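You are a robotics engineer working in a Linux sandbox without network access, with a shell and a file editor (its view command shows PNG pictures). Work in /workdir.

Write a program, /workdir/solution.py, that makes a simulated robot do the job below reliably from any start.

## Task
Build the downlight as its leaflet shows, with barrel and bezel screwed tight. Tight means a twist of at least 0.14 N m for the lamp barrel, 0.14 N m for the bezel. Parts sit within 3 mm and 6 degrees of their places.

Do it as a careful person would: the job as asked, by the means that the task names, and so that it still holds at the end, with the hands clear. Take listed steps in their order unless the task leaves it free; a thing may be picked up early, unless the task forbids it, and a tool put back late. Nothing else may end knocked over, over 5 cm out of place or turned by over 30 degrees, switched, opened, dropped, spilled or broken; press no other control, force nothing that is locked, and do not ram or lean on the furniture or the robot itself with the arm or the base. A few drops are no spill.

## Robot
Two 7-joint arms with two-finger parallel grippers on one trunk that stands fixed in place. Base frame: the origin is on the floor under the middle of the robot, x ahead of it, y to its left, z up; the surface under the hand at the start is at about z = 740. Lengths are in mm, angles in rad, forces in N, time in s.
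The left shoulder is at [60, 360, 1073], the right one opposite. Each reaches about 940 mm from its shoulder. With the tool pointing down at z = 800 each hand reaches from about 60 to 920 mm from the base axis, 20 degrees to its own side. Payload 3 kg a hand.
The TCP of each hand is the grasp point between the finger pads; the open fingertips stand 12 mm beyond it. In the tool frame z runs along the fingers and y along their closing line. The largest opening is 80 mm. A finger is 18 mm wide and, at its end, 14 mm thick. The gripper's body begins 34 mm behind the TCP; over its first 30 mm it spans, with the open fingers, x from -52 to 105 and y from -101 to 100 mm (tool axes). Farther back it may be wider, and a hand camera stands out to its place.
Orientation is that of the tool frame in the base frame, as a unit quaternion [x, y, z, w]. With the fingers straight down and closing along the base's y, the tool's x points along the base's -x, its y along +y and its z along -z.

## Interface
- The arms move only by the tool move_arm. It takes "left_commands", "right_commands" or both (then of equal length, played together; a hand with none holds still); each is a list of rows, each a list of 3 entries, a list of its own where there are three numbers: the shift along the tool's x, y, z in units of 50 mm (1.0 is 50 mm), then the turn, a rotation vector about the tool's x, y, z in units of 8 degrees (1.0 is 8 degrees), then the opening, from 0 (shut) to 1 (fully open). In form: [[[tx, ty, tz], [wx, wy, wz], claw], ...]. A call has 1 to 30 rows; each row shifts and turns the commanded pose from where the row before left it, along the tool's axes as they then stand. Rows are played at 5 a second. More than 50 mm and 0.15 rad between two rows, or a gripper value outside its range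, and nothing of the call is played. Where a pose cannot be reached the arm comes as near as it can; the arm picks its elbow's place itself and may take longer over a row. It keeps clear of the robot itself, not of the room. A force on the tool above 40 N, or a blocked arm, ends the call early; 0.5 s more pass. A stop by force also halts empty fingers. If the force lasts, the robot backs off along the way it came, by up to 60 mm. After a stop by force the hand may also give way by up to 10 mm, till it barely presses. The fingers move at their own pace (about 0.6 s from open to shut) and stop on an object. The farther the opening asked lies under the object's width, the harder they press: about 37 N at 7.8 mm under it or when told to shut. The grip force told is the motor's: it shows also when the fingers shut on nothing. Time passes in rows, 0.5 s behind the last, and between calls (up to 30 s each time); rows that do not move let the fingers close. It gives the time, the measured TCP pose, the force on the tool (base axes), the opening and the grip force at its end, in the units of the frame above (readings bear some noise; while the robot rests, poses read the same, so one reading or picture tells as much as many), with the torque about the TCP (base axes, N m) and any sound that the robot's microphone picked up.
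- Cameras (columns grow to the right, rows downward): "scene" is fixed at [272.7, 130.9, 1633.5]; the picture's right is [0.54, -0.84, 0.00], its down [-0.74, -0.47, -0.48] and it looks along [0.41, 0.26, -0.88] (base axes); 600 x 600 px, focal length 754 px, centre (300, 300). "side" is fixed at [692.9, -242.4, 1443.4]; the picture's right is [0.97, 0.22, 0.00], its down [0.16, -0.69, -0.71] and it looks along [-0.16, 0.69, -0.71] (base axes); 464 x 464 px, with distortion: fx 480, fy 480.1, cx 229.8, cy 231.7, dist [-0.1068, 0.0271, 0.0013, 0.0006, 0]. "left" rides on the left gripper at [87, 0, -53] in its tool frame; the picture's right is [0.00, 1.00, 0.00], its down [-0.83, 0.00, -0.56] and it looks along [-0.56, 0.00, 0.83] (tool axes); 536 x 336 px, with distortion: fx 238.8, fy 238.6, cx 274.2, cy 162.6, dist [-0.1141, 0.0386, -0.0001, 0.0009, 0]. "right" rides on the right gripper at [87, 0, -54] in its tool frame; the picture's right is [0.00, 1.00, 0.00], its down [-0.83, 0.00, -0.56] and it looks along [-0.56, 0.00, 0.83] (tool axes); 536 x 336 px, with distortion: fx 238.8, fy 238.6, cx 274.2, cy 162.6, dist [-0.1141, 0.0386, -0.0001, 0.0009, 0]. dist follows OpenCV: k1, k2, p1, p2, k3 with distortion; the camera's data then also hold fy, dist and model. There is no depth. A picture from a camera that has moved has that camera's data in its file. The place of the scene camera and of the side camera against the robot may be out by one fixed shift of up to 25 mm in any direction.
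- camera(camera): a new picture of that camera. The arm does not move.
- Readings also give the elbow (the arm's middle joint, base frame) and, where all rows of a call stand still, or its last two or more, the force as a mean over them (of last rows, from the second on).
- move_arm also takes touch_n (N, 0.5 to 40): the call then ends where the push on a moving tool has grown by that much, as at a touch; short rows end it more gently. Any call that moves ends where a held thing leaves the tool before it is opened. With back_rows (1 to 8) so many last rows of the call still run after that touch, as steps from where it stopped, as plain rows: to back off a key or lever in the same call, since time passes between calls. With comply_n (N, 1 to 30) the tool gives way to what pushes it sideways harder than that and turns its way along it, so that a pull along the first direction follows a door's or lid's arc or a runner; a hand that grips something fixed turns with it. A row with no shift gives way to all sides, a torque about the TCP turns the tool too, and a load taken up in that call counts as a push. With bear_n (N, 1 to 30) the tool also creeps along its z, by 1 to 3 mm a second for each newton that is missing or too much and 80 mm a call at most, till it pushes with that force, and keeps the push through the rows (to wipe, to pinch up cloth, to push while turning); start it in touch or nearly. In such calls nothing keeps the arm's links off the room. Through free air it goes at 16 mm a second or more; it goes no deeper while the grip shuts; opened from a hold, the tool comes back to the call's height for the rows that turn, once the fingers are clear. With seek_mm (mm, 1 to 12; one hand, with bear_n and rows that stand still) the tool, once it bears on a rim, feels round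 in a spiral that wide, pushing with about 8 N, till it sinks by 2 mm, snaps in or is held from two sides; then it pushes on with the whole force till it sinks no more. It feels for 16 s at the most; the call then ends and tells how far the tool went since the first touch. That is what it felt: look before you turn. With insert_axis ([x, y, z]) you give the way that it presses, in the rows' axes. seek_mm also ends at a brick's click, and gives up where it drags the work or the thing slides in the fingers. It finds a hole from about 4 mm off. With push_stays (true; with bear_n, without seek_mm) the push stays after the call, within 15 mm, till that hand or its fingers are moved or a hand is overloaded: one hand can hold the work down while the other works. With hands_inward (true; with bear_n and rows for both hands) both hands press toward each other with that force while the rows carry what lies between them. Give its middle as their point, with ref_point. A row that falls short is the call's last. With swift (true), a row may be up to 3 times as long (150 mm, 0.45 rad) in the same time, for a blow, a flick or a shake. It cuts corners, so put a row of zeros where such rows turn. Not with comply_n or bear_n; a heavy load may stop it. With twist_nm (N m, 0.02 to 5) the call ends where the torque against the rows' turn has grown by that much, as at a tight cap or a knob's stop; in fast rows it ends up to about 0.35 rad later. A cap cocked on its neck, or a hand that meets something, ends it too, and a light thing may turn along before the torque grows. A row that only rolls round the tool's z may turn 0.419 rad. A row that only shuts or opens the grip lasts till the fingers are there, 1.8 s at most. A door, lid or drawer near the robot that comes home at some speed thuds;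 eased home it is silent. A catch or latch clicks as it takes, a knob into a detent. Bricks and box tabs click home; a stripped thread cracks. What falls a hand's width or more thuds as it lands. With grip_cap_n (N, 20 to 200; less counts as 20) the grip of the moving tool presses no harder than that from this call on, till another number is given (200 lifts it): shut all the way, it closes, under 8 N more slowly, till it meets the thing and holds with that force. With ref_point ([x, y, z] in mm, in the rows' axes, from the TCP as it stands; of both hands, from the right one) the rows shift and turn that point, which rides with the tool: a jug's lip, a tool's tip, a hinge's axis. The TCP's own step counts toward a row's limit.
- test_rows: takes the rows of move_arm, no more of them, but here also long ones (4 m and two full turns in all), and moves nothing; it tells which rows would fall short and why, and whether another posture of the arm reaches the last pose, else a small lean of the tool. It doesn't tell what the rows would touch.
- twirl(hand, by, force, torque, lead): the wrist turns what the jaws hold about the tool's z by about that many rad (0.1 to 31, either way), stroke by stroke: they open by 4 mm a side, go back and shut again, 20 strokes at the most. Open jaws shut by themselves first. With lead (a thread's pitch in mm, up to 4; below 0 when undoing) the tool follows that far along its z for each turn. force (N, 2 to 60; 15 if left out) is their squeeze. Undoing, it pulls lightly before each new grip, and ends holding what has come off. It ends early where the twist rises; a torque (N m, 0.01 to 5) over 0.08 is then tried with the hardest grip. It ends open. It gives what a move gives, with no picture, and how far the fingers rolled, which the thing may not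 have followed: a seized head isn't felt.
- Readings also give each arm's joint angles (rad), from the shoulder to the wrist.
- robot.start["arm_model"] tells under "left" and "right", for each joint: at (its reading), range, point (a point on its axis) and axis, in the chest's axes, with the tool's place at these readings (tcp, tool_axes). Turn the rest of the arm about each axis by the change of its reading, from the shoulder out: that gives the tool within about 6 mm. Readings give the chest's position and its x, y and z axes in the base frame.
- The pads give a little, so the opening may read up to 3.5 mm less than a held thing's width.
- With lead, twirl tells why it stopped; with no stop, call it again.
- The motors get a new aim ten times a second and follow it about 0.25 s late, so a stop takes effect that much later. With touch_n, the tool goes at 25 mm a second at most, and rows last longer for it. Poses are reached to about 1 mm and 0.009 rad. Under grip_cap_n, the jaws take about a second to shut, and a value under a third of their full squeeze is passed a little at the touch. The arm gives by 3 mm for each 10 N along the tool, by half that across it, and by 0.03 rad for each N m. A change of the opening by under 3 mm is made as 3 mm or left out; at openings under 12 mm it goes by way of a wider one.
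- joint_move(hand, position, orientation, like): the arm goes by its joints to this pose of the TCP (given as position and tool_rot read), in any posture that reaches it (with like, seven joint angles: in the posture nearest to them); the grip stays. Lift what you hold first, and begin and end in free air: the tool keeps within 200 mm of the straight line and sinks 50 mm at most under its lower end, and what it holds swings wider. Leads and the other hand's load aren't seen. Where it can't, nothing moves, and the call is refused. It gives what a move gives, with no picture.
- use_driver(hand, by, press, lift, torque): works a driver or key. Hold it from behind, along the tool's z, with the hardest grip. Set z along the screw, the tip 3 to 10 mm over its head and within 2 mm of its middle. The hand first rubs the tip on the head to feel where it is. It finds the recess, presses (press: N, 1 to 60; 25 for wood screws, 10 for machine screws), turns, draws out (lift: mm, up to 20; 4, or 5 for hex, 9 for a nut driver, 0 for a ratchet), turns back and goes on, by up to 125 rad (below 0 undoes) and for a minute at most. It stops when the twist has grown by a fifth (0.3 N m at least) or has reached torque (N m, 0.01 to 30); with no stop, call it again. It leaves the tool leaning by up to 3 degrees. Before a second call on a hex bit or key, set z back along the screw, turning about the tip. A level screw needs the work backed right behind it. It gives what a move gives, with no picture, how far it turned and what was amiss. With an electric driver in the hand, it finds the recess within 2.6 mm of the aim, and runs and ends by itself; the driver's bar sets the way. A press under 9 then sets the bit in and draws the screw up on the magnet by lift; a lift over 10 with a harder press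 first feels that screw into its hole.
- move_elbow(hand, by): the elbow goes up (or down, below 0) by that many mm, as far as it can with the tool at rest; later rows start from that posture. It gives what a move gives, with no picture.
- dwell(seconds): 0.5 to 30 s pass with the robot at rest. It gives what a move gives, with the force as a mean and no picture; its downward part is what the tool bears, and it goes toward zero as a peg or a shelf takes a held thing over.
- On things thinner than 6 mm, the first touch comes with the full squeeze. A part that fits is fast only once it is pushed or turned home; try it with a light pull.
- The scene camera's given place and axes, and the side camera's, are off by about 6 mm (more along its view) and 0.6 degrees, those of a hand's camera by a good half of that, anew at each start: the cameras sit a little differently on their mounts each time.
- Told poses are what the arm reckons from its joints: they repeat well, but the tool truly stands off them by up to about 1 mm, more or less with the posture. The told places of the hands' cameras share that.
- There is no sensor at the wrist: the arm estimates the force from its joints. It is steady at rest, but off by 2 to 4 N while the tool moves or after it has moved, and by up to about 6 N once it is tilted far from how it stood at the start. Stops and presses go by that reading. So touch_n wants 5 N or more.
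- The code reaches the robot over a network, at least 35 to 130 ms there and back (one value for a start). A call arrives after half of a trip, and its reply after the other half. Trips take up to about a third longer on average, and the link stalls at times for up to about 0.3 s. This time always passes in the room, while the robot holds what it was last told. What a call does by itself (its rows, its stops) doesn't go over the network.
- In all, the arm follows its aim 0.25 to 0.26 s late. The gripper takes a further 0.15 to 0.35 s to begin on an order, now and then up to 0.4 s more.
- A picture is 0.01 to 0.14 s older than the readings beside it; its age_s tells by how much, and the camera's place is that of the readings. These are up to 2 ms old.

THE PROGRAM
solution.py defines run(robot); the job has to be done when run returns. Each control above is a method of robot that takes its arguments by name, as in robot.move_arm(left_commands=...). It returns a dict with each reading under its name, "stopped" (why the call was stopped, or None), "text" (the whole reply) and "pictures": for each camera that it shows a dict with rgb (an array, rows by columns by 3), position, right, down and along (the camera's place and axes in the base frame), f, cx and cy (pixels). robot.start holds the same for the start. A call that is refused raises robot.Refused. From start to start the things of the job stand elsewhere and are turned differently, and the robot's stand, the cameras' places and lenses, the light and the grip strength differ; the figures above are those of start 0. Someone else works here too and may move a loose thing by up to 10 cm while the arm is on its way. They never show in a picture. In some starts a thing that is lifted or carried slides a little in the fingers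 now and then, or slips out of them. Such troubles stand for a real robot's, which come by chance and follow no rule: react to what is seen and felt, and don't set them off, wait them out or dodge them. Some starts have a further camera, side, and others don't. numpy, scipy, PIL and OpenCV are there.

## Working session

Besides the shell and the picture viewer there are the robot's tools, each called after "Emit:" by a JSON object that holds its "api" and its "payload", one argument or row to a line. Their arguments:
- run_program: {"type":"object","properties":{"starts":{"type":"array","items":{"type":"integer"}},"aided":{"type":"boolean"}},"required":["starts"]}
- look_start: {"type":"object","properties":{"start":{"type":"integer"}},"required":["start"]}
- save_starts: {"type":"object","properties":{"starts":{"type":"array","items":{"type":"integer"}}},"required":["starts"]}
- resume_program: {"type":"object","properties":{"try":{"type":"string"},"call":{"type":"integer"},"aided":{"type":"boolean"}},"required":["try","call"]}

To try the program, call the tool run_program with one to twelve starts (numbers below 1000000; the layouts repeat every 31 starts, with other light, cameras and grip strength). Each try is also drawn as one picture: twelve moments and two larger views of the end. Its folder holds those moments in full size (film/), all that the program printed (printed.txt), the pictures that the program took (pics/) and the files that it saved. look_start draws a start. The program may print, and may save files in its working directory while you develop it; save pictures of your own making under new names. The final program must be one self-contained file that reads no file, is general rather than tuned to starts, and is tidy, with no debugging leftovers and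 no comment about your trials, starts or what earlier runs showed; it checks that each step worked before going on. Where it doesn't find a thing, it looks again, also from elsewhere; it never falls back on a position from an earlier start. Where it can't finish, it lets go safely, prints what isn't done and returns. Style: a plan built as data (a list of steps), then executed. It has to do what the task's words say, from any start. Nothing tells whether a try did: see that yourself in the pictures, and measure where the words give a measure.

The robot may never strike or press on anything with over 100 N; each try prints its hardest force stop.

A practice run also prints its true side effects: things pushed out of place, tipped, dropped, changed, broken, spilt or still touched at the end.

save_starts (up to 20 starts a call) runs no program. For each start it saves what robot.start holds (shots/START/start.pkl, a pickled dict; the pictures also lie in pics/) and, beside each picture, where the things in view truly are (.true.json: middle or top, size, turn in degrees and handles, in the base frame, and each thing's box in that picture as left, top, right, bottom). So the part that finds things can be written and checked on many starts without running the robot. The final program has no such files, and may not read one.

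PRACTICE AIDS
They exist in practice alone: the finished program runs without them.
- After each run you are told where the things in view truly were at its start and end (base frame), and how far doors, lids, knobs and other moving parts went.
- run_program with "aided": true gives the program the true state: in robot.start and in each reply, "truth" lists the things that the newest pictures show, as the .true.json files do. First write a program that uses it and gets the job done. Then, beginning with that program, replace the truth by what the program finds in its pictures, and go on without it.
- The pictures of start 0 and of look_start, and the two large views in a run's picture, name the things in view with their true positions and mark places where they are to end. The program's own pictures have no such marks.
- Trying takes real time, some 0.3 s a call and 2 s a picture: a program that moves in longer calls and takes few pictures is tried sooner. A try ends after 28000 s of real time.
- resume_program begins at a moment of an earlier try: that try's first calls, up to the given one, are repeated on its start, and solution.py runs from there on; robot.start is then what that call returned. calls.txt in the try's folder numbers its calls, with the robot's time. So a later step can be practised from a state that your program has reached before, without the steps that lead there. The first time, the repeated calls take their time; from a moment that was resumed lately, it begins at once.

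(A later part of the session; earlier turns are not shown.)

```bash
cd /workdir && cat src/i_job.py
```

```text
# ---------------------------------------------------------------- the job


@dataclass(frozen=True)
class Fit:
    """How a part is held and how it goes on. Heights are those of its foot above the table."""
    part: Part
    grip: float    # the TCP above the foot
    width: float   # between the pads
    rim: float     # where it would be caught if it were off its place
    seat: float    # where it comes to rest
    play: tuple    # how far under and over its seat it may be felt to be
    crown: Part    # what the top of the lamp then looks like
    key: float = 0  # the turn after which it fits again, 0 for any


def lamp_with(name, top, edge, *rims, axis=None):
    return Part(f"lamp with the {name}", 32, top, edge, rims, axis=axis)


# The barrel's foot as it shows under the lens, which has some play.
UNDER_LENS = Edge((drum(23.8, -34, -47),), -1, np.r_[drum(22, 0), drum(23, -21)], (9, 9, 9, 0.15))
SINK_FIT = Fit(SINK, 45.5, 39, 0, 0, (0, 0), SINK, 180)
CLIP_FITS = [Fit(clip, 21.5, 14.2, 18.7, 8.8, (-3, 7), SINK, 360) for clip in CLIPS]
LED_FIT = Fit(LED, 13.5, 32.9, 46, 40, (-3, 3), lamp_with("LED module", 47.5, LED.edge, 17, 6.5), 180)
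BARREL_FIT = Fit(BARREL, 24, 47.7, 40, 36.5, (-2.2, 1.8), lamp_with("barrel", 70.5, BARREL.edge, 20.5, 22.5))
REFLECTOR_FIT = Fit(REFLECTOR, 26, 38.9, 66, 53, (-4, 4),
                    lamp_with("reflector", 70, Edge((drum(20, 0, -3.5),), 1), 18, 20))
LENS_FIT = Fit(LENS, 16, 38.5, 70, 67.3, (-2.2, 1.4),
               lamp_with("lens", 79, Edge((drum(20, 0, -9),)), 20, axis=UNDER_LENS))
BEZEL_FIT = Fit(BEZEL, 23, 59.2, 65, 65, (-2.2, 1.3), lamp_with("bezel", 85.8, Edge((drum(29.8, 0),)), 17, 30))
PITCHES = (0, -10, 10, -20, 20, -30, 30)
TIPPING = (25, -50)   # the pitches at which a clip is gripped and let go to give it a quarter turn
ROLLING = (28, -56)   # the same for a round part
LOWEST = 13.5         # the TCP above the table with the fingertips just clear of it
FEEL = 0.9 * block(range(-3, 4), range(-2, 3), [0])   # where to try when a part is caught: forward, sideways
LIGHT_PUSH, FIRM_PUSHES = 11, (25, 27, 29, 29)        # N, for running a ring down and for tightening it
TIGHT = 0.18                                          # N m: what is asked for, and a margin
TRIES = 8


def dip(pitch):
    """How much lower the fingers' lowest corner is when they are pitched."""
    return max(0.0, 12 * np.cos(np.radians(pitch)) + 9 * abs(np.sin(np.radians(pitch))) - 12)


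def approach(top, grip, pitch):
    """Two places to look at a part from, and where the TCP grips it."""
    return [top + 105 * UP, top + (45 + 1.7 * max(pitch, 0)) * UP, at_height(top, grip + dip(pitch))]


def opening_for(width):
    return min(80, width + 18)


class Builder(Scout):
    """The steps of the job."""

    def __init__(self, robot):
        super().__init__(Hand(robot))
        self.creep = np.zeros(3)   # how the hand gives way sideways for each mm that it presses down
        self.blocked = []          # yaws at which the hand met something on its way down to the part in question

    def persist(self, action, arguments):
        """Does a step, looking the table over and starting anew whenever something is lost."""
        for attempt in range(TRIES):
            try:
                if attempt:
                    self.rise()
                    self.survey()
                return action(self, *arguments)
            except Lost as trouble:
                reason = trouble
                print(f"  Looking again: {trouble}.")
        raise Failed(reason)

    def rise(self):
        """Lifts the hand above everything on the table."""
        hand = self.hand
        hand.glide(at_height(hand.aim, max(hand.aim[2] - TABLE, 150)))
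        if not hand.hold:
            hand.jaws(80)

    def withdraw(self):
        """Puts down what the hand may still hold and lifts it clear."""
        with suppress(Lost, Failed, self.hand.robot.Refused):
            if self.hand.hold:
                self.rise()
                self.lay_down(self.hand.pitch)
        with suppress(Lost, self.hand.robot.Refused):
            self.hand.glide(at_height(self.hand.aim, 200))

    # ------------------------------------------------------------ picking up

    def ways_to(self, top, grip, width, yaws, pitches, spared):
        """The postures, the best first, in which the open fingers can come down to either side of a part."""
        yaws = [yaw for yaw in yaws if all(abs(wrap(yaw - other)) > 40 for other in self.blocked)]
        opening = opening_for(width)
        return self.pilot.postures(lambda _, pitch: approach(top, grip, pitch), yaws, pitches, opening, spared)

    def cannot_reach(self, part):
        """With no way to a part left, gives it room if it lies at the lamp. After a new look, all ways count again."""
        self.blocked = []
        if part is not SINK and self.room.gap(self.places[part].top[None], ["lamp"])[0] < part.radius + 25:
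            self.slide_lamp(part)
        raise Lost(f"the {part.name} is out of reach")

    def grip(self, part, point, yaw, narrowest, widest):
        """Comes down on a point and shuts the fingers."""
        hand, opening = self.hand, self.hand.opening
        hand.glide(at_height(point, hand.aim[2] - TABLE), yaw=yaw)
        aim = point - (hand.position - hand.aim)
        if not (hand.glide(aim + 2.5 * UP, touch_n=10) and hand.glide(aim, step=1)):
            self.blocked.append(hand.yaw)
            raise Lost(f"something is in the way to the {part.name}")
        hand.jaws(0)
        print("   grip", hand.position - point, hand.width)  #DBG
        if not narrowest < hand.width < widest:
            hand.jaws(opening)
            raise Lost(f"the {part.name} is not between the fingers")
        self.blocked = []

    def lift(self, hold):
        hand = self.hand
        hand.hold, self.lifted = hold, hold.part
        del self.places[hold.part]
        self.mark()
        hand.glide(hand.aim + 20 * UP, step=10)
        hand.glide(hand.aim + 100 * UP)

    def way_to_take(self, fit):
        """A posture for picking a part up, at best one from which it can go on the lamp, and the grip's height."""
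        part, place = fit.part, self.places[fit.part]
        grip = max(LOWEST, place.top[2] - TABLE + fit.grip - part.top)
        yaws, spared = (both_ways(place.yaw), (part, "holder")) if part in CLIPS else (YAWS, (part,))
        postures = self.ways_to(place.top, grip, fit.width, yaws, PITCHES, spared)
        for posture in postures:
            if self.placing(fit, place.level_pitch(*posture[:2]), place.yaw - posture[0], 0):
                return posture, grip
        return next(iter(postures), None), grip

    def take(self, fit):
        """Picks a loose part up."""
        hand, part = self.hand, fit.part
        self.set_upright(fit)
        place, (posture, grip) = self.places[part], self.way_to_take(fit)
        if posture is None:
            self.cannot_reach(part)
        print("take", part.name, posture)  #DBG
        hand.jaws(opening_for(fit.width))
        self.pilot.travel(approach(place.top, grip, posture[1])[0], posture)
        views = []
        for station, span in enumerate((15, 5)):
            if station:
                hand.glide(approach(place.top, grip, posture[1])[station])
            views.append(self.eye.look())
            top = self.eye.locate(views[-1:], part, place.top, span)
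            if top is None:
                raise Lost(f"the {part.name} is not where it was")
            print("   seen", turned(top - place.top, -hand.yaw))  #DBG
            place.top = np.r_[top[:2], place.top[2]]
        if part is SINK:
            place.yaw = pockets_yaw(views, top, range(0, 180, 4))
        elif part is LED:
            place.yaw = holes_yaw(views[1], top)
        elif part in CLIPS and place.lie is LEVEL:
            place.yaw = clip_yaw(views, top, self.eye.table)
        yaw = hand.yaw + (wrap(place.yaw - hand.yaw, 180) if part in CLIPS else 0)
        self.grip(part, approach(place.top, grip, posture[1])[2], yaw, fit.width - 2.5, fit.width + 2.5)
        pitch, top = place.level_pitch(hand.yaw, hand.pitch), (place.top - hand.position) @ hand.tool
        solid = block((-34, 14), (-11, 11), (-23, 6)) if part in CLIPS else drum(part.radius + 2, -8 - part.top, 2)
        hold = Hold(part, hand.width, top + turned(solid, place.yaw) @ attitude(hand.yaw, pitch), place.yaw - hand.yaw,
                    pitch, (attitude(0, pitch) @ top - part.top * UP) * [1, 0, 1])
        if part in ROUND:
            xs, ys = np.arange(-1, 1, 0.02) * (fit.width / 2 + 3), np.arange(-1, 1, 0.04) * fit.width / 4
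            hold.view = self.eye.look()
            hold.face = place.top + turned(block(xs, ys, [0]), hand.yaw).reshape(len(xs), -1, 3)
        self.lift(hold)

    # ------------------------------------------------------------ what has fallen over

    def set_upright(self, fit):
        """Sees to it that a part is the right way up, and that a clip is within reach."""
        part = fit.part
        for _ in range(TRIES):
            if self.places[part].lie is None:
                self.examine(part)
            place = self.places[part]
            if part in CLIPS and (place.lie.roll or not place.settled() or self.way_to_take(fit)[0] is None):
                self.shift_clip(fit)
            elif place.lie.roll:
                self.turn_over(fit)
            else:
                return
            self.places[part] = Place(at_height(self.hand.position, 7 if part in CLIPS else part.top), 0, None)
            self.mark()
        raise Failed(f"the {part.name} does not turn the right way up")

    def seize(self, part, ways):
        """Picks a part up in the first of the ways that there is room for. Returns its number.

        A way is a point over the grip, the grip's height and width, and the yaws and pitches that will do."""
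        hand = self.hand
        for spared, number in product([(part,), (part, "holder")], range(len(ways))):
            top, grip, width, yaws, pitches = ways[number]
            for posture in self.ways_to(top, grip, width, yaws, pitches, spared)[:1]:
                print("seize", part.name, number, posture, width, grip)  #DBG
                _, over, point = approach(top, grip, posture[1])
                hand.jaws(opening_for(width))
                self.pilot.travel(over, posture)
                self.grip(part, point, posture[0], 5, width + 6)
                self.lift(Hold(part, hand.width, block((-30, 30), (-30, 30), (-5, 30)), offset=-grip * UP))
                return number
        self.cannot_reach(part)

    def shift_clip(self, fit):
        """Carries a clip to a free place, with a quarter turn about its length if it needs one and there is room."""
        hand, place = self.hand, self.places[fit.part]
        roll = place.lie.roll
        height = 0 if place.settled() and place.lie is not LEVEL else place.top[2] - TABLE
        by_ends = place.top + CLIP_MIDDLE * heading(place.yaw), max(LOWEST, height + 9), CLIP_LENGTH
        by_sides = place.top, max(LOWEST, height + 2), fit.width
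        askew = by_ends[0], by_sides[1], CLIP_LENGTH - 4
        crosswise = both_ways(place.yaw + 90)
        legward = [yaw for yaw in crosswise if roll == 180 or abs(wrap(yaw - place.yaw - roll)) < 1]
        ways = [(*by_ends, legward, TIPPING[:1]), (*by_sides, both_ways(place.yaw), PITCHES),
                (*by_ends, crosswise, PITCHES), (*askew, YAWS[np.abs(wrap(YAWS - place.yaw, 180)) < 55], PITCHES)]
        if self.seize(fit.part, ways) == 0:
            self.lay_down(TIPPING[1], 0)
        else:
            self.lay_down(hand.pitch, place.yaw + (-90 if roll < 0 else 90) - hand.yaw)

    def turn_over(self, fit):
        """Rolls a round part over on a free place, or only carries it there if it cannot be taken in the way for that."""
        part, place = fit.part, self.places[fit.part]
        width = 62 if part is SINK else fit.width   # the heat sink is taken across its pockets
        if place.lie is UPSIDE_DOWN:
            # The bezel is held above its flange. Like the lens, it tips upright by itself after a quarter turn.
            grips = {BEZEL: [part.top], LENS: [LOWEST]}.get(part, [max(LOWEST, part.top / 2), part.radius])
            ways = [(place.top, grips[0], width, YAWS, PITCHES)]
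        else:
            # By its ends it is taken at its wall, which keeps the pads out of its bore.
            grips, wall, along = [part.radius], (part.radius - 3) * heading(place.yaw + 90), both_ways(place.yaw)
            footward = [yaw for yaw in along if part is not SINK or abs(wrap(yaw - place.yaw)) < 1]
            ways = [(place.top, part.radius, width, yaws, PITCHES) for yaws in (footward, along)] + [
                (place.top + side * wall, part.radius, part.top, both_ways(place.yaw + 90), PITCHES) for side in (-1, 1)]
        if self.seize(part, ways) == 0:
            self.roll_over(grips)
        else:
            self.lay_down(self.hand.pitch, place.yaw - self.hand.yaw)

    def roll_over(self, grips):
        """Stands the held part on a free place and gives it a quarter turn from a new grip at each of these heights."""
        hand, hold = self.hand, self.hand.hold
        part = hold.part
        spot, posture = self.free_place(hand.pitch, swing=ROLLING)
        yaw, _, swivel = posture
        self.set_down(spot, posture)
        for grip in grips:
            self.let_go(24)
            self.pilot.travel(at_height(spot, 75), [yaw, ROLLING[0], swivel])
            self.grip(part, at_height(spot, grip + dip(ROLLING[0])), yaw, hold.width - 15, hold.width + 15)
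            hand.hold = replace(hold, width=hand.width)
            hand.glide(at_height(spot, 60))
            self.pilot.travel(at_height(spot, 60), [yaw, ROLLING[1], swivel])
            self.lower(at_height(spot, part.radius + 9), part.radius - 2.5)
        self.let_go(24)

    # ------------------------------------------------------------ putting down

    def lower(self, target, depth):
        """Steps down through target till the hand is held up, but no more than a little past depth under it."""
        hand = self.hand
        hand.glide(target + 4 * UP, touch_n=8)
        lag = hand.position - hand.aim
        for down in np.arange(-2.2, depth + 6.5, 1.2):
            hand.glide(target - down * UP - lag)
            print("      ", round(down, 1), hand.position - target, hand.force)  #DBG
            if hand.position[2] - target[2] + down > 1.2:
                break
        hand.glide(hand.position - lag + 0.3 * UP)

    def let_go(self, spare=12):
        hand = self.hand
        width, hand.hold = hand.hold.width, None
        hand.jaws(width + spare)
        hand.glide(hand.aim + 60 * UP)

    def set_down(self, spot, posture):
        """Lowers what the hand holds till it stands on the table."""
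        height = 15 - self.hand.hold.offset[2]
        self.pilot.travel(at_height(spot, height + 70), posture)
< truncated lines 295-313 >
            postures = self.pilot.postures(stations, yaws, [pitch], 80, near=hand.yaw, swing=swing)
            if len(postures):
                print("lay down", spot, postures[0])  #DBG
                return spot, postures[0]
        raise Failed(f"there is no place for the {hand.hold.part.name}")

    def lay_down(self, pitch, twist=None):
        """Leaves what the hand holds on a free place, opening the jaws fully as it may tip over."""
        self.set_down(*self.free_place(pitch, twist))
        self.let_go(80)

    def site_margin(self, spots, yaw):
        """How much room is left if the lamp stands on these spots with its pockets along yaw."""
        room = self.room
        things = [name for name in room.posts if name not in ("lamp", SINK)]
        gaps = [room.gap(spots + step * heading(yaw), things) - reach
                for step, reach in ((-PADDLE_REACH, 34), (0, 45), (PADDLE_REACH, 34))]
        return np.min([room.margin(spots), *gaps], 0)

    def slide_lamp(self, part):
        """Slides the lamp a little way off a part, holding it by the heat sink or by the barrel once that is on."""
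        hand, lamp, room = self.hand, self.lamp, self.room
        print(f"  Sliding the lamp off the {part.name}.")
        self.find_lamp(self.across(), self.crown)
        height, width = (SINK_FIT.grip, SINK_FIT.width) if BARREL in self.to_fit else (58, BARREL_FIT.width)
        start = at_height(lamp.top, height)
        spots = start + np.r_[25 * SPOKES, 45 * SPOKES]
        spots = spots[room.gap(spots, [part]) > room.gap(start[None], [part]) + 15]
        end = spots[self.site_margin(spots, lamp.yaw).argmax()]
        print("   slide lamp", start, end, self.site_margin(end[None], lamp.yaw))  #DBG
        yaws = YAWS[np.abs(wrap(YAWS - lamp.yaw, 180)) < 50]
        hand.jaws(opening_for(width))
        posture = self.pilot.best(lambda *_: [start + 60 * UP, start, end], yaws, PITCHES, hand.opening, ("lamp",))
        self.pilot.travel(start + 60 * UP, posture)
        self.grip(self.crown, start, posture[0], width - 3, width + 3)
        hand.glide(hand.aim + end - start, step=5)
        hand.jaws(opening_for(width))
        lamp.top = at_height(end, self.crown.top)
        self.mark()

    def make_room(self):
        """Moves the heat sink to a free place unless it has one. From then on it counts as the lamp."""
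        if not self.hand.hold:
            self.set_upright(SINK_FIT)
            self.lamp.top = self.places[SINK].top
        lamp, yaws = self.lamp, (90, 60, 120, 30, 150, 0)
        spots = self.room.area(250, 10, SINK.top).reshape(-1, 3)
        margins = np.array([self.site_margin(spots, yaw).clip(None, 20) for yaw in yaws])
        merit = margins - np.abs(np.subtract(yaws, 90))[:, None] / 20 - apart(spots, lamp.top) / 50
        sites = [(spots[best % len(spots)], yaws[best // len(spots)]) for best in np.argsort(-merit.ravel())[:60]]
        print("site", [self.site_margin(lamp.top[None], yaw)[0].round() for yaw in yaws], sites[0], margins.max())  #DBG
        if self.hand.hold or not self.has_room(yaws, min(0, margins.max() - 10)):
            self.move_sink(sites)
        self.find_lamp(self.across(), SINK)
        self.places.pop(SINK, None)
        self.to_fit.remove(SINK)
        self.mark()

    def has_room(self, yaws, enough):
        """Whether the heat sink has enough room as it stands. It is looked at only if it has at one of these yaws."""
        lamp = self.lamp
        if max(self.site_margin(lamp.top[None], yaw)[0] for yaw in yaws) < enough:
            return False
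        self.find_lamp(0, SINK)
        self.places[SINK] = Place(lamp.top, lamp.yaw)
        return self.site_margin(lamp.top[None], lamp.yaw)[0] >= enough

    def move_sink(self, sites):
        """Carries the heat sink to the first of the sites, each a place and a yaw, that the hand can set it on."""
        hand, lamp = self.hand, self.lamp
        if not hand.hold:
            lamp.top, lamp.yaw = sites[0]
            self.take(SINK_FIT)
        hold, self.gauged = hand.hold, np.zeros(3)
        for site in sites:
            lamp.top, lamp.yaw = site
            placing = self.placing(SINK_FIT, hold.pitch, hold.twist, hand.yaw)
            if placing:
                self.set_down(lamp.top - turned(hold.offset, placing[1][0]), placing[1])
                self.let_go()
                return
        self.lay_down(hand.pitch)
        raise Lost("the heat sink cannot be set in a free place as it is held")

    # ------------------------------------------------------------ putting on

    def goal(self, fit, side):
        """Where a part's top belongs, as seen from above."""
        return self.pocket(side) if fit.part in CLIPS else self.lamp.top

    def placing(self, fit, pitch, twist, near):
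        """The side of the lamp and the posture for putting on a part that is turned by twist against the hand."""
        for side in [side for side in (0, 180) if side not in self.filled] if fit.part in CLIPS else [0]:
            def stations(*_):
                return [at_height(self.goal(fit, side), fit.seat + fit.grip + rise) for rise in (0, 30, 60, 90)]

            yaws = YAWS
            if fit.key:
                yaws = wrap(self.lamp.yaw + side - twist, fit.key) + fit.key * np.arange(-1, 2)
                yaws = yaws[np.abs(yaws) < 200]
            for posture in self.pilot.postures(stations, yaws, [pitch], fit.width + 10, ("lamp", fit.part), near)[:1]:
                return side, posture
        return None

    def slid(self):
        """How far the held part is seen to have slid down in the fingers. For a clip that cannot be seen."""
        hold = self.hand.hold
        return slide(hold.view, self.eye.look(), hold.face) if hold.view else 0.0

    def feel_in(self, fit, side, posture):
        """Lowers the held part on its place, then on the places round it, till it goes down to its seat.

        A clip goes in a little nearer to the axis than it comes to rest, and if it goes too deep it has passed outside
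        its pocket. A part that keeps going too deep has turned in the fingers."""
        hand, goal, depth = self.hand, self.goal(fit, side), fit.rim - fit.seat
        inward = (self.lamp.top - goal) * [1, 1, 0] / PADDLE_REACH
        target = at_height(goal + 0.9 * inward, fit.rim) - turned(hand.hold.offset, posture[0])
        print("put", fit.part.name, side, posture, hand.hold.offset, self.lamp)  #DBG
        self.pilot.travel(target + 25 * UP, posture, ("lamp",))
        headroom, sideways = (4, 2.5) if fit.part in CLIPS else (0, 1.2)
        slid, too_deep = self.slid(), 0
        for step in sorted(FEEL, key=lambda step: np.hypot(step[0], step[1] * sideways))[:21]:
            self.lower(target + turned(step, hand.yaw) + (slid + headroom) * UP, depth + headroom)
            slid = self.slid()
            short = hand.position[2] - target[2] - slid + depth - 0.3
            print("   feel", *step[:2].round(1), round(short, 1), "short")  #DBG
            if fit.play[0] < short < fit.play[1]:
                return True
            if short <= fit.play[0]:
                target, too_deep = target + 1.8 * inward, too_deep + 1
            if too_deep == 4:
                break
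            hand.glide(at_height(hand.aim, target[2] - TABLE + slid + headroom + 5))
        return False

    def set_in(self, fit):
        """Takes the held part to the lamp and leaves it in its place."""
        hand, hold = self.hand, self.hand.hold
        placing = self.placing(fit, hold.pitch, hold.twist, hand.yaw)
        if placing:
            self.find_lamp(placing[1][0], self.crown)
            placing = self.placing(fit, hold.pitch, hold.twist, hand.yaw)
        self.offered = fit.part
        if not (placing and self.feel_in(fit, *placing)):
            self.rise()
            self.lay_down(hand.pitch)
            raise Lost(f"the {fit.part.name} does not go on as it is held")
        self.let_go()

    def put_on(self, fit):
        """Fetches a part, sets it on the lamp and checks that it sits there."""
        if fit.part in self.places:
            self.take(fit)
        if self.hand.hold:
            self.set_in(fit)
        views = self.find_lamp(self.across(), fit.crown)
        if fit.part in self.missing_clips():
            seen = {side: self.eye.locate(views, fit.part, self.pocket(side), 12) for side in (0, 180)}
            print("   paddles", [None if seen[side] is None else turned(seen[side] - self.pocket(side), -self.lamp.yaw - side) for side in seen])  #DBG
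            self.filled = [side for side, paddle in seen.items() if paddle is not None and self.sits(paddle)]
            self.mark()
            if fit.part in self.missing_clips():
                raise Lost(f"the {fit.part.name} does not sit in its pocket")
        self.to_fit.remove(fit.part)

    # ------------------------------------------------------------ screwing

    def stroke(self, push, turns):
        """Presses the fingertips on the lamp's top and turns clockwise in steps.

        Returns the mean torque, or None if the hand was stopped."""
        hand, touch = self.hand, self.lamp.top + TIP * UP
        hand.glide(touch + 15 * UP, touch + 3 * UP)
        lag, rest = hand.position - hand.aim, hand.force[2]
        depth, torques = 0.3 * push, []
        for turn in (0, 0, *turns):
            if not hand.glide(touch - lag + depth * (self.creep - UP), yaw=hand.yaw - turn, step=4):
                hand.glide(hand.aim + 30 * UP)
                return None
            print("      ", turn, round(depth, 1), hand.position - touch, hand.force, hand.torque)  #DBG
            if turn:
                torques.append(hand.torque)
                self.creep -= 0.5 * (hand.position - touch) * [1, 1, 0] / depth
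            depth = np.clip(depth + 0.3 * (push + rest - hand.force[2]), 2, 18)
        give, height = (hand.position - lag - hand.aim)[2], hand.position[2] - TIP - TABLE + 0.3
        print("   give", round(give, 1))  #DBG
        hand.glide(hand.position - lag + UP, step=4)
        hand.glide(hand.aim + 30 * UP)
        if give < 1:
            raise Lost("the fingers find nothing to press on")
        self.crown = replace(self.crown, top=height)
        self.lamp.top = at_height(self.lamp.top, height)
        return np.mean(torques)

    def idle_torque(self):
        """What the torque reads while the hand turns clockwise in free air."""
        hand, torques = self.hand, []
        for _ in range(10):
            hand.glide(hand.aim, yaw=hand.yaw - 5)
            torques.append(hand.torque)
        return np.mean(torques)

    def screw(self, fit, radius, seat):
        """Screws the lamp's top ring down, pressing on it at this radius, till its top is at the height seat."""
        hand, lamp = self.hand, self.lamp
        hand.jaws(2 * radius - 14)

        def stations(yaw, _):
            return [lamp.top + TIP * UP, self.lookout(yaw)]

        posture = self.pilot.best(stations, YAWS, [0], hand.opening, ("lamp",), 60, (0, 60, 120))
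        print("screw", posture)  #DBG
        self.watch(posture)
        self.run_down(fit, posture, seat)
        self.tighten(posture)
        self.mark()

    def run_down(self, fit, posture, seat):
        """Turns the ring under a light push till it is down and the lamp turns along.

        If the lamp turns along before that, the ring is not in its thread."""
        for _ in range(25):
            self.stroke(LIGHT_PUSH, [30] * (4 if self.crown.top > seat + 0.8 else 2))
            print("stroke", round(self.crown.top, 2))  #DBG
            if self.watch(posture) > 25:
                if self.crown.top < seat + 2:
                    return
                self.centre(fit, posture)
        raise Failed(f"the {fit.part.name} does not screw down")

    def centre(self, fit, posture):
        """Nudges a ring to the middle between the paddles by shutting the jaws on it there, in two directions."""
        hand, opening = self.hand, self.hand.opening
        print(f"  Centring the {fit.part.name}.")
        self.mark()
        views = self.find_lamp(self.across(), self.crown)
        ends = [self.eye.locate(views, CLIPS[0], self.pocket(side)) for side in (0, 180)]
        if any(end is None for end in ends):
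            raise Lost("a clip is not to be seen")
        middle = at_height(np.mean(ends, 0), self.crown.top - fit.part.top + fit.grip)
        print("   off", self.lamp.top - middle)  #DBG
        hand.jaws(80)
        self.pilot.travel(middle + 40 * UP, posture, ("lamp",))
        for turn in (0, 90):
            self.grip(fit.part, middle, posture[0] - turn, fit.width - 3, fit.width + 3)
            hand.jaws(80)
        hand.glide(middle + 40 * UP)
        hand.jaws(opening)
        self.watch(posture)

    def tighten(self, posture):
        """Turns the ring under a firm push till the twist is felt to be enough.

        Only the table's friction holds the lamp, and that grows with the push. So the thread has borne a firm twist
        too when the lamp turns along under a firm push."""
        turned_along = False
        for push in FIRM_PUSHES:
            idle = self.idle_torque()
            self.pilot.travel(self.lamp.top + 40 * UP, posture, ("lamp",))
            torque = self.stroke(push, [5] * 10)
            turn = self.watch(posture)
            print("tighten", push, torque and round(torque - idle, 3), round(idle, 3), round(turn), self.crown.top)  #DBG
            if torque is not None:
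                print(f"  Twist of {torque - idle:.2f} N m under a push of {push} N.")
                if torque - idle > TIGHT:
                    return
                turned_along |= turn > 20
        if not turned_along:
            raise Failed("the ring does not get tight")


PLAN = [
    ("look the table over", Builder.explore),
    ("calibrate the hand's camera", Builder.calibrate),
    ("give the heat sink room", Builder.make_room),
    ("put the first clip in", Builder.put_on, CLIP_FITS[0]),
    ("put the second clip in", Builder.put_on, CLIP_FITS[1]),
    ("set the LED module on its pins", Builder.put_on, LED_FIT),
    ("set the barrel on", Builder.put_on, BARREL_FIT),
    ("screw the barrel tight", Builder.screw, BARREL_FIT, 21.4, 66),
    ("put the reflector in", Builder.put_on, REFLECTOR_FIT),
    ("lay the lens on", Builder.put_on, LENS_FIT),
    ("set the bezel on", Builder.put_on, BEZEL_FIT),
    ("screw the bezel tight", Builder.screw, BEZEL_FIT, 25, 81.3),
]


def run(robot):
    builder = Builder(robot)
    for number, (words, action, *arguments) in enumerate(PLAN):
        print(f"Step {number + 1}: {words}.")
        try:
            builder.persist(action, arguments)
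        except (Failed, robot.Refused) as trouble:
            print(f"Stopped: {trouble}. Not done: {'; '.join(step[0] for step in PLAN[number:])}.")
            builder.eye.look()  #DBG
            break
    else:
        print("The downlight is built.")
    builder.withdraw()
```

```bash
cd /workdir && cat src/a_head.py src/b_arm.py src/c_hand.py
```

```text
"""Builds the downlight with the left arm, guided by the camera on its hand.

The steps are listed in PLAN at the end. Lengths are in mm, in the base frame unless said otherwise. Yaw, pitch, tilt
and roll are in degrees, joint angles in rad."""
from contextlib import suppress
from dataclasses import dataclass, replace
from itertools import combinations, product

import cv2
import numpy as np
from scipy import ndimage
from scipy.optimize import least_squares, minimize
from scipy.spatial import KDTree
from scipy.spatial.transform import Rotation
from scipy.stats import siegelslopes

TABLE = 740.0
UP = np.array([0.0, 0.0, 1.0])
YAWS = np.arange(-180, 181, 15)
TIP = 13.0   # the fingertips beyond the TCP
# The hand's camera in the tool frame: its place, and its right, down and along as columns.
CAMERA = np.array([87.0, 0.0, -53.0])
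CAMERA_AXES = np.array([[0.0, -0.83, -0.56], [1.0, 0.0, 0.0], [0.0, -0.56, 0.83]])


class Failed(Exception):
    """A step cannot be finished."""


class Lost(Exception):
    """Something is not where it was thought to be: the table has to be looked over again."""


def heading(yaw):
    """The level unit vector that points to yaw (degrees)."""
    return np.array([np.cos(np.radians(yaw)), np.sin(np.radians(yaw)), 0.0])


def attitude(yaw, pitch=0.0):
    """Tool axes for fingers down and the camera facing yaw; pitch swings the fingers that way."""
    return Rotation.from_euler("ZY", [yaw, -pitch], degrees=True).as_matrix() @ np.diag([-1.0, 1.0, -1.0])


SPOKES = np.array([heading(angle) for angle in range(0, 360, 6)])


def bearing(vector):
    return np.degrees(np.arctan2(vector[1], vector[0]))


def apart(one, other):
    """The distance between points as seen from above."""
    return np.linalg.norm(np.asarray(one)[..., :2] - np.asarray(other)[..., :2], axis=-1)


def at_height(point, height):
    return np.array([point[0], point[1], TABLE + height])


def wrap(angle, period=360.0):
    return (angle + period / 2) % period - period / 2


def both_ways(yaw):
    """The yaws of the hand that lie along a line."""
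    return wrap(yaw, 180) + np.array([-180, 0, 180])


def turned(points, yaw):
    cos, sin, _ = heading(yaw)
    return points @ np.array([[cos, sin, 0], [-sin, cos, 0], [0, 0, 1]])


def drum(radius, *heights):
    """Points round an upright cylinder at these heights."""
    return np.concatenate([radius * SPOKES + height * UP for height in heights])


def block(xs, ys, zs):
    return np.array([(x, y, z) for x in xs for y in ys for z in zs], float)


def grid(centre, span, pitch, height):
    """A level square of points, span to each side of the centre and this high above the table."""
    steps = np.arange(-span, span + pitch / 2, pitch)
    x, y = np.meshgrid(centre[0] + steps, centre[1] + steps, indexing="ij")
    return np.dstack([x, y, np.full_like(x, TABLE + height)])


# ---------------------------------------------------------------- the parts


@dataclass(frozen=True, eq=False)
class Edge:
    """The outline of convex solids, given from the centre of a part's top."""
    solids: tuple
    contrast: int = 0             # 1 where it is lighter outside, -1 where darker, 0 for either
    cover: np.ndarray = None      # a solid that hides some of it
    slack: tuple = (9, 9, 9, 4)   # how freely a fit may shift it (mm), turn it (degrees) and widen it (pixels)


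@dataclass(frozen=True, eq=False)
class Part:
    """A part as it stands on the table. Heights count from its foot."""
    name: str
    radius: float
    top: float
    edge: Edge = None
    rims: tuple = ()    # radii of the edges on its top
    rings: tuple = ()   # bands of its top: radii, and the ranges of lightness and of warmth against the table
    foot: tuple = ()    # if its foot looks much like its top: a radius where the foot has an edge, and one where not
    axis: Edge = None   # an outline that tells its axis better than its top does


ANY = (-9, 9)
SINK = Part("heat sink", 26, 40, Edge((drum(20, 0, -7.5),), -1), (20,),
            (((0, 16), (0.05, 0.9), (-0.32, -0.08)), ((22, 26), (-9, -0.33), ANY)))
LED = Part("LED module", 17, 7.5, Edge((drum(17, 0),)), (17, 6.5),
           (((0, 4), ANY, (0.25, 9)), ((10, 15), (0, 0.6), (-0.25, 0))))
BARREL = Part("barrel", 24, 34, Edge((drum(20.2, 0),), 1), (20.5, 22.5),
              (((0, 16), (-9, -0.55), ANY), ((21, 23), (-0.2, 0.3), (-0.2, -0.07)),
               ((25, 28), (-0.5, 0), (-0.08, 0.3))), (23.8, 22.2))
REFLECTOR = Part("reflector", 20, 20, Edge((drum(20, 0, -20),), 1), (20,),
                 (((4, 14), (-0.65, -0.1), (-0.25, 0.3)), ((18, 22), (-0.9, -0.38), ANY)))
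LENS = Part("lens", 20, 12, Edge((drum(19.7, 0),)), (20,),
            (((0, 16), (0.05, 0.5), (-0.4, -0.26)), ((22, 26), (-0.35, 0.1), (-0.1, 0.3))), (17.3, 15))
BEZEL = Part("bezel", 30, 21, Edge((drum(17, -1.7),), 1), (17, 30),
             (((0, 13), (-9, -0.5), ANY), ((20, 27), (0, 0.8), (-0.3, -0.1))))
CLIPS = (Part("first clip", 13, 20), Part("second clip", 13, 20))
ROUND = (LED, LENS, SINK, BEZEL, BARREL, REFLECTOR)
# The heat sink's two pockets, with x along the line through them.
POCKETS = Edge(tuple(block((20 * side, 32 * side), (-9, 9), (-16, -40)) for side in (-1, 1)), 1,
               np.r_[drum(25, -8, -40), drum(20, 0)], (0.03, 0.03, 30, 1))
BLACK_BODY = (drum(25, 0, 32), block((-32, 32), (-9, 9), (0, 24)))   # of the heat sink, from its foot
# A clip is reckoned from the middle of its orange paddle, with x to the paddle's tip and the leg pointing down.
PADDLE = block((-10.2, 10.2), (-7, 7), (-2.7, 2.7))
STEEL = np.r_[block(range(-24, -12, 2), (-6.2, 6.2), [0]), block([-27], (-6.5, 0, 6.5), range(-14, 0, 2))]
CLIP_LENGTH, CLIP_MIDDLE = 39.0, -9.3
PADDLE_REACH, PADDLE_HEIGHT = 55.4, 28.0   # of a clip in the heat sink


@dataclass(frozen=True)
class Lie:
    """A way in which a part comes to rest: the height that a clip's paddle seems to be at, the tilt and the roll."""
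    height: float
    tilt: float = 0
    roll: float = 0


LEVEL = Lie(20)
CLIP_LIES = (LEVEL, Lie(7.7, 16), Lie(10.5, 0, 90), Lie(10.5, 0, -90), Lie(5, 0, 180))
ON_ITS_SIDE, UPSIDE_DOWN = Lie(0, 0, 90), Lie(0, 0, 180)


# ---------------------------------------------------------------- the arm and the hand

SHOULDER = np.array([60.0, 360.0])
# Spheres round the links of the upright left arm: joint, x, y, z from the shoulder, radius.
LINKS = np.array([
    (1, 0, -70, 0, 65), (1, 0, 0, 130, 62), (2, 0, 0, 200, 58), (2, 40, -30, 280, 62), (2, 82, -58, 316, 64),
    (3, 82, 58, 316, 64), (3, 40, 30, 360, 62), (3, 0, 0, 410, 58), (4, 0, 0, 470, 58), (4, 0, -30, 520, 52),
    (4, 0, -70, 580, 35), (4, 0, -80, 640, 40), (4, 0, -72, 700, 62), (4, 0, -20, 700, 55), (5, 0, 12, 700, 54),
    (5, -88, 0, 700, 52), (5, -88, 0, 655, 50), (6, -88, 0, 770, 46)], float)
# Spheres round the gripper's body and camera: x, y, z in the tool frame, radius.
BODY = np.array(
    [(x, y, -43, 9) for x in (-12, 12) for y in np.linspace(-93, 93, 9)]
    + [(x, y, -100, 10) for x in (-20, 20) for y in (-92, 92)]
    + [(-42, y, z, 10) for y in (-8, 8) for z in (-53, -72)]
    + [(x, y, z, 8) for x in (85, 105) for y in (-8, 8) for z in (-54, -76)] + [(55, 0, -66, 18)], float)
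# Spheres round one finger, with y counted from its pad.
FINGER = np.array([(x, y, z, 4) for x in (-5, 5) for y, z in ((4, 9), (10, 9), (12, -2), (18, -14), (23, -26))], float)


class Kinematics:
    """The left arm's model. Its methods take many postures at once."""

    def __init__(self, start):
        model = start["arm_model"]["left"]
        chest, axes = np.array(start["chest position"]), np.array(start["chest axes"])
        self.at, self.range = np.array(model["at"]), np.array(model["range"])
        self.point = chest + np.array(model["point"]) @ axes
        self.axis = np.array(model["axis"]) @ axes
        self.axis /= np.linalg.norm(self.axis, axis=1, keepdims=True)
        self.tcp, self.tool = chest + np.array(model["tcp"]) @ axes, (np.array(model["tool_axes"]) @ axes).T
        self.shoulder = self.point[0]
        self.link = LINKS[:, 0].astype(int)
        turn, shift = self.frames(np.zeros((1, 7)))
        self.centres = np.einsum("kji,kj->ki", turn[0, self.link], self.shoulder + LINKS[:, 1:4] - shift[0, self.link])

    def frames(self, q):
        """How each link is turned and shifted from where the model has it."""
        turn, shift = np.tile(np.eye(3), (len(q), 1, 1)), np.zeros((len(q), 3))
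        turns, shifts = [], []
        for i in range(7):
            step = Rotation.from_rotvec(np.outer(q[:, i] - self.at[i], self.axis[i])).as_matrix()
            shift = shift + np.einsum("nij,nj->ni", turn, self.point[i] - step @ self.point[i])
            turn = turn @ step
            turns.append(turn)
            shifts.append(shift)
        return np.stack(turns, 1), np.stack(shifts, 1)

    def solve(self, position, yaw, pitch, swivel):
        """Joint angles for these poses with the third joint at swivel, and which of them are reached.

        Yaws a full turn apart count as different postures of the wrist."""
        position = np.atleast_2d(position)
        yaw, pitch, swivel, _ = np.broadcast_arrays(yaw, pitch, swivel, position[:, 0])
        want = Rotation.from_euler("ZY", np.c_[yaw, -pitch], degrees=True).as_matrix() @ attitude(0)
        away = position - self.shoulder
        azimuth = np.arctan2(away[:, 1], away[:, 0])
        q = np.tile([0.0, 0.5, 0.0, 2.0, 0.0, 0.7, 0.0], (len(yaw), 1))
        q[:, 0], q[:, 2], q[:, 4] = -azimuth - 0.9 * swivel, swivel, -0.6 * swivel
        q[:, 6] = np.radians(yaw) - azimuth + 0.6 * swivel
        free = [0, 1, 3, 4, 5, 6]
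        for _ in range(25):
            turn, shift = self.frames(q)
            tcp = turn[:, 6] @ self.tcp + shift[:, 6]
            twist = Rotation.from_matrix(want @ (turn[:, 6] @ self.tool).transpose(0, 2, 1)).as_rotvec()
            error = np.c_[(position - tcp) / 300, twist]
            if np.abs(error).max() < 1e-4:
                break
            axis = np.einsum("nkij,kj->nki", turn, self.axis)
            lever = tcp[:, None] - np.einsum("nkij,kj->nki", turn, self.point) - shift
            rate = np.concatenate([np.cross(axis, lever) / 300, axis], 2)[:, free]
            step = np.linalg.solve(rate @ rate.transpose(0, 2, 1) + 1e-4 * np.eye(6), rate @ error[..., None])[..., 0]
            q[:, free] += step * np.minimum(1, 0.4 / np.abs(step).max(1, keepdims=True).clip(1e-9))
            q = np.clip(q, self.range[:, 0] + 0.08, self.range[:, 1] - 0.08)
        return q, np.abs(error).max(1) < 1e-3

    def spheres(self, q, opening):
        """Centres and radii of the spheres round the links, the gripper's body and the fingers."""
        turn, shift = self.frames(q)
        links = np.einsum("nkij,kj->nki", turn[:, self.link], self.centres) + shift[:, self.link]
        finger = FINGER + [0, opening / 2, 0, 0]
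        hand = np.r_[BODY, finger, finger * [1, -1, 1, 1]]
        placed = np.einsum("nij,kj->nki", turn[:, 6], self.tcp + hand[:, :3] @ self.tool.T) + shift[:, 6, None]
        return np.concatenate([links, placed], 1), np.r_[LINKS[:, 4], hand[:, 3]]


@dataclass
class Hold:
    """How a part sits in the hand."""
    part: Part
    width: float
    corners: np.ndarray         # round it, in the tool frame
    twist: float = 0            # its yaw less that of the hand
    pitch: float = 0            # the hand's pitch at which it is level
    offset: np.ndarray = None   # its foot from the TCP at that pitch: forward, sideways, up
    view: "View" = None         # taken as it was gripped
    face: np.ndarray = None     # a grid over its top at that time


class Hand:
    """The left hand. Rows are relative, so it keeps track of the pose that it was last told."""

    def __init__(self, robot):
        self.robot = robot
        self.opening, self.yaw = 80.0, 0.0
        self.hold = None
        self.read(robot.start)
        self.resync()

    def read(self, reply):
        self.position = np.array(reply["left_position"], float)
        self.tool = Rotation.from_quat(reply["left_tool_rot"]).as_matrix()
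        self.joints = np.array(reply["left_joint angles"], float)
        self.force = np.array(reply["left_contact_force"], float)
        self.torque = reply["left_ft_torque"][2]
        self.width = reply["left_gripper_width"]

    def went_through(self, reply):
        """Takes in the reply to a move and tells whether it ran to its end."""
        self.read(reply)
        if reply["stopped"]:
            self.resync()
        if self.hold and (self.width < self.hold.width - 4 or "left the tool" in str(reply["stopped"])):
            name, self.hold = self.hold.part.name, None
            raise Lost(f"the {name} slips out of the fingers")
        return not reply["stopped"]

    def resync(self):
        """Takes the measured pose for the told one."""
        self.aim, self.axes = self.position.copy(), self.tool.copy()
        self.yaw += wrap(np.degrees(np.arctan2(-self.tool[0, 1], self.tool[1, 1])) - self.yaw)
        self.pitch = np.degrees(np.arctan2(self.tool[:, 2] @ heading(self.yaw), -self.tool[2, 2]))

    def rows(self, position, yaw, step):
        """The rows, none longer than step, that lead on to this position and yaw."""
        turn = Rotation.from_matrix(self.axes.T @ attitude(yaw, self.pitch)).as_rotvec()
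        count = int(max(np.linalg.norm(position - self.aim) / step, np.linalg.norm(turn) / 0.145)) + 1
        rows = []
        for left in range(count, 0, -1):
            shift = np.round(self.axes.T @ (position - self.aim) / left, 1)
            self.aim = self.aim + self.axes @ shift
            self.axes = self.axes @ Rotation.from_rotvec(turn / count).as_matrix()
            rows.append([(shift / 50).tolist(), (np.degrees(turn) / count / 8).tolist(), self.opening / 80])
        self.yaw = yaw
        return rows

    def glide(self, *positions, yaw=None, step=25.0, **options):
        """Goes in straight lines through the positions. Returns False if it was stopped."""
        rows = [row for position in positions for row in self.rows(position, self.yaw if yaw is None else yaw, step)]
        for first in range(0, len(rows), 30):
            if not self.went_through(self.robot.move_arm(left_commands=rows[first:first + 30], **options)):
                return False
        return True

    def jaws(self, opening):
        self.opening = float(np.clip(opening, 0, 80))
        self.went_through(self.robot.move_arm(left_commands=[[[0, 0, 0], [0, 0, 0], self.opening / 80]]))

    def hop(self, pose, joints):
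        """Goes by the joints to a pose: x, y, z, yaw, pitch."""
        reply = self.robot.joint_move(hand="left", position=pose[:3].tolist(), like=joints.tolist(),
                                      orientation=Rotation.from_matrix(attitude(*pose[3:5])).as_quat().tolist())
        if not self.went_through(reply):
            raise Failed(f"the arm was stopped on its way ({reply['stopped']})")
        self.resync()
        self.yaw, self.pitch = pose[3:5]

    def park_other(self):
        """Takes the right hand out of the way."""
        start = self.robot.start
        way = np.array([450.0, -330.0, 1100.0]) - start["right_position"]
        shift = Rotation.from_quat(start["right_tool_rot"]).inv().apply(way) / 12 / 50
        self.robot.move_arm(right_commands=[[shift.tolist(), [0, 0, 0], 1.0]] * 12)
```

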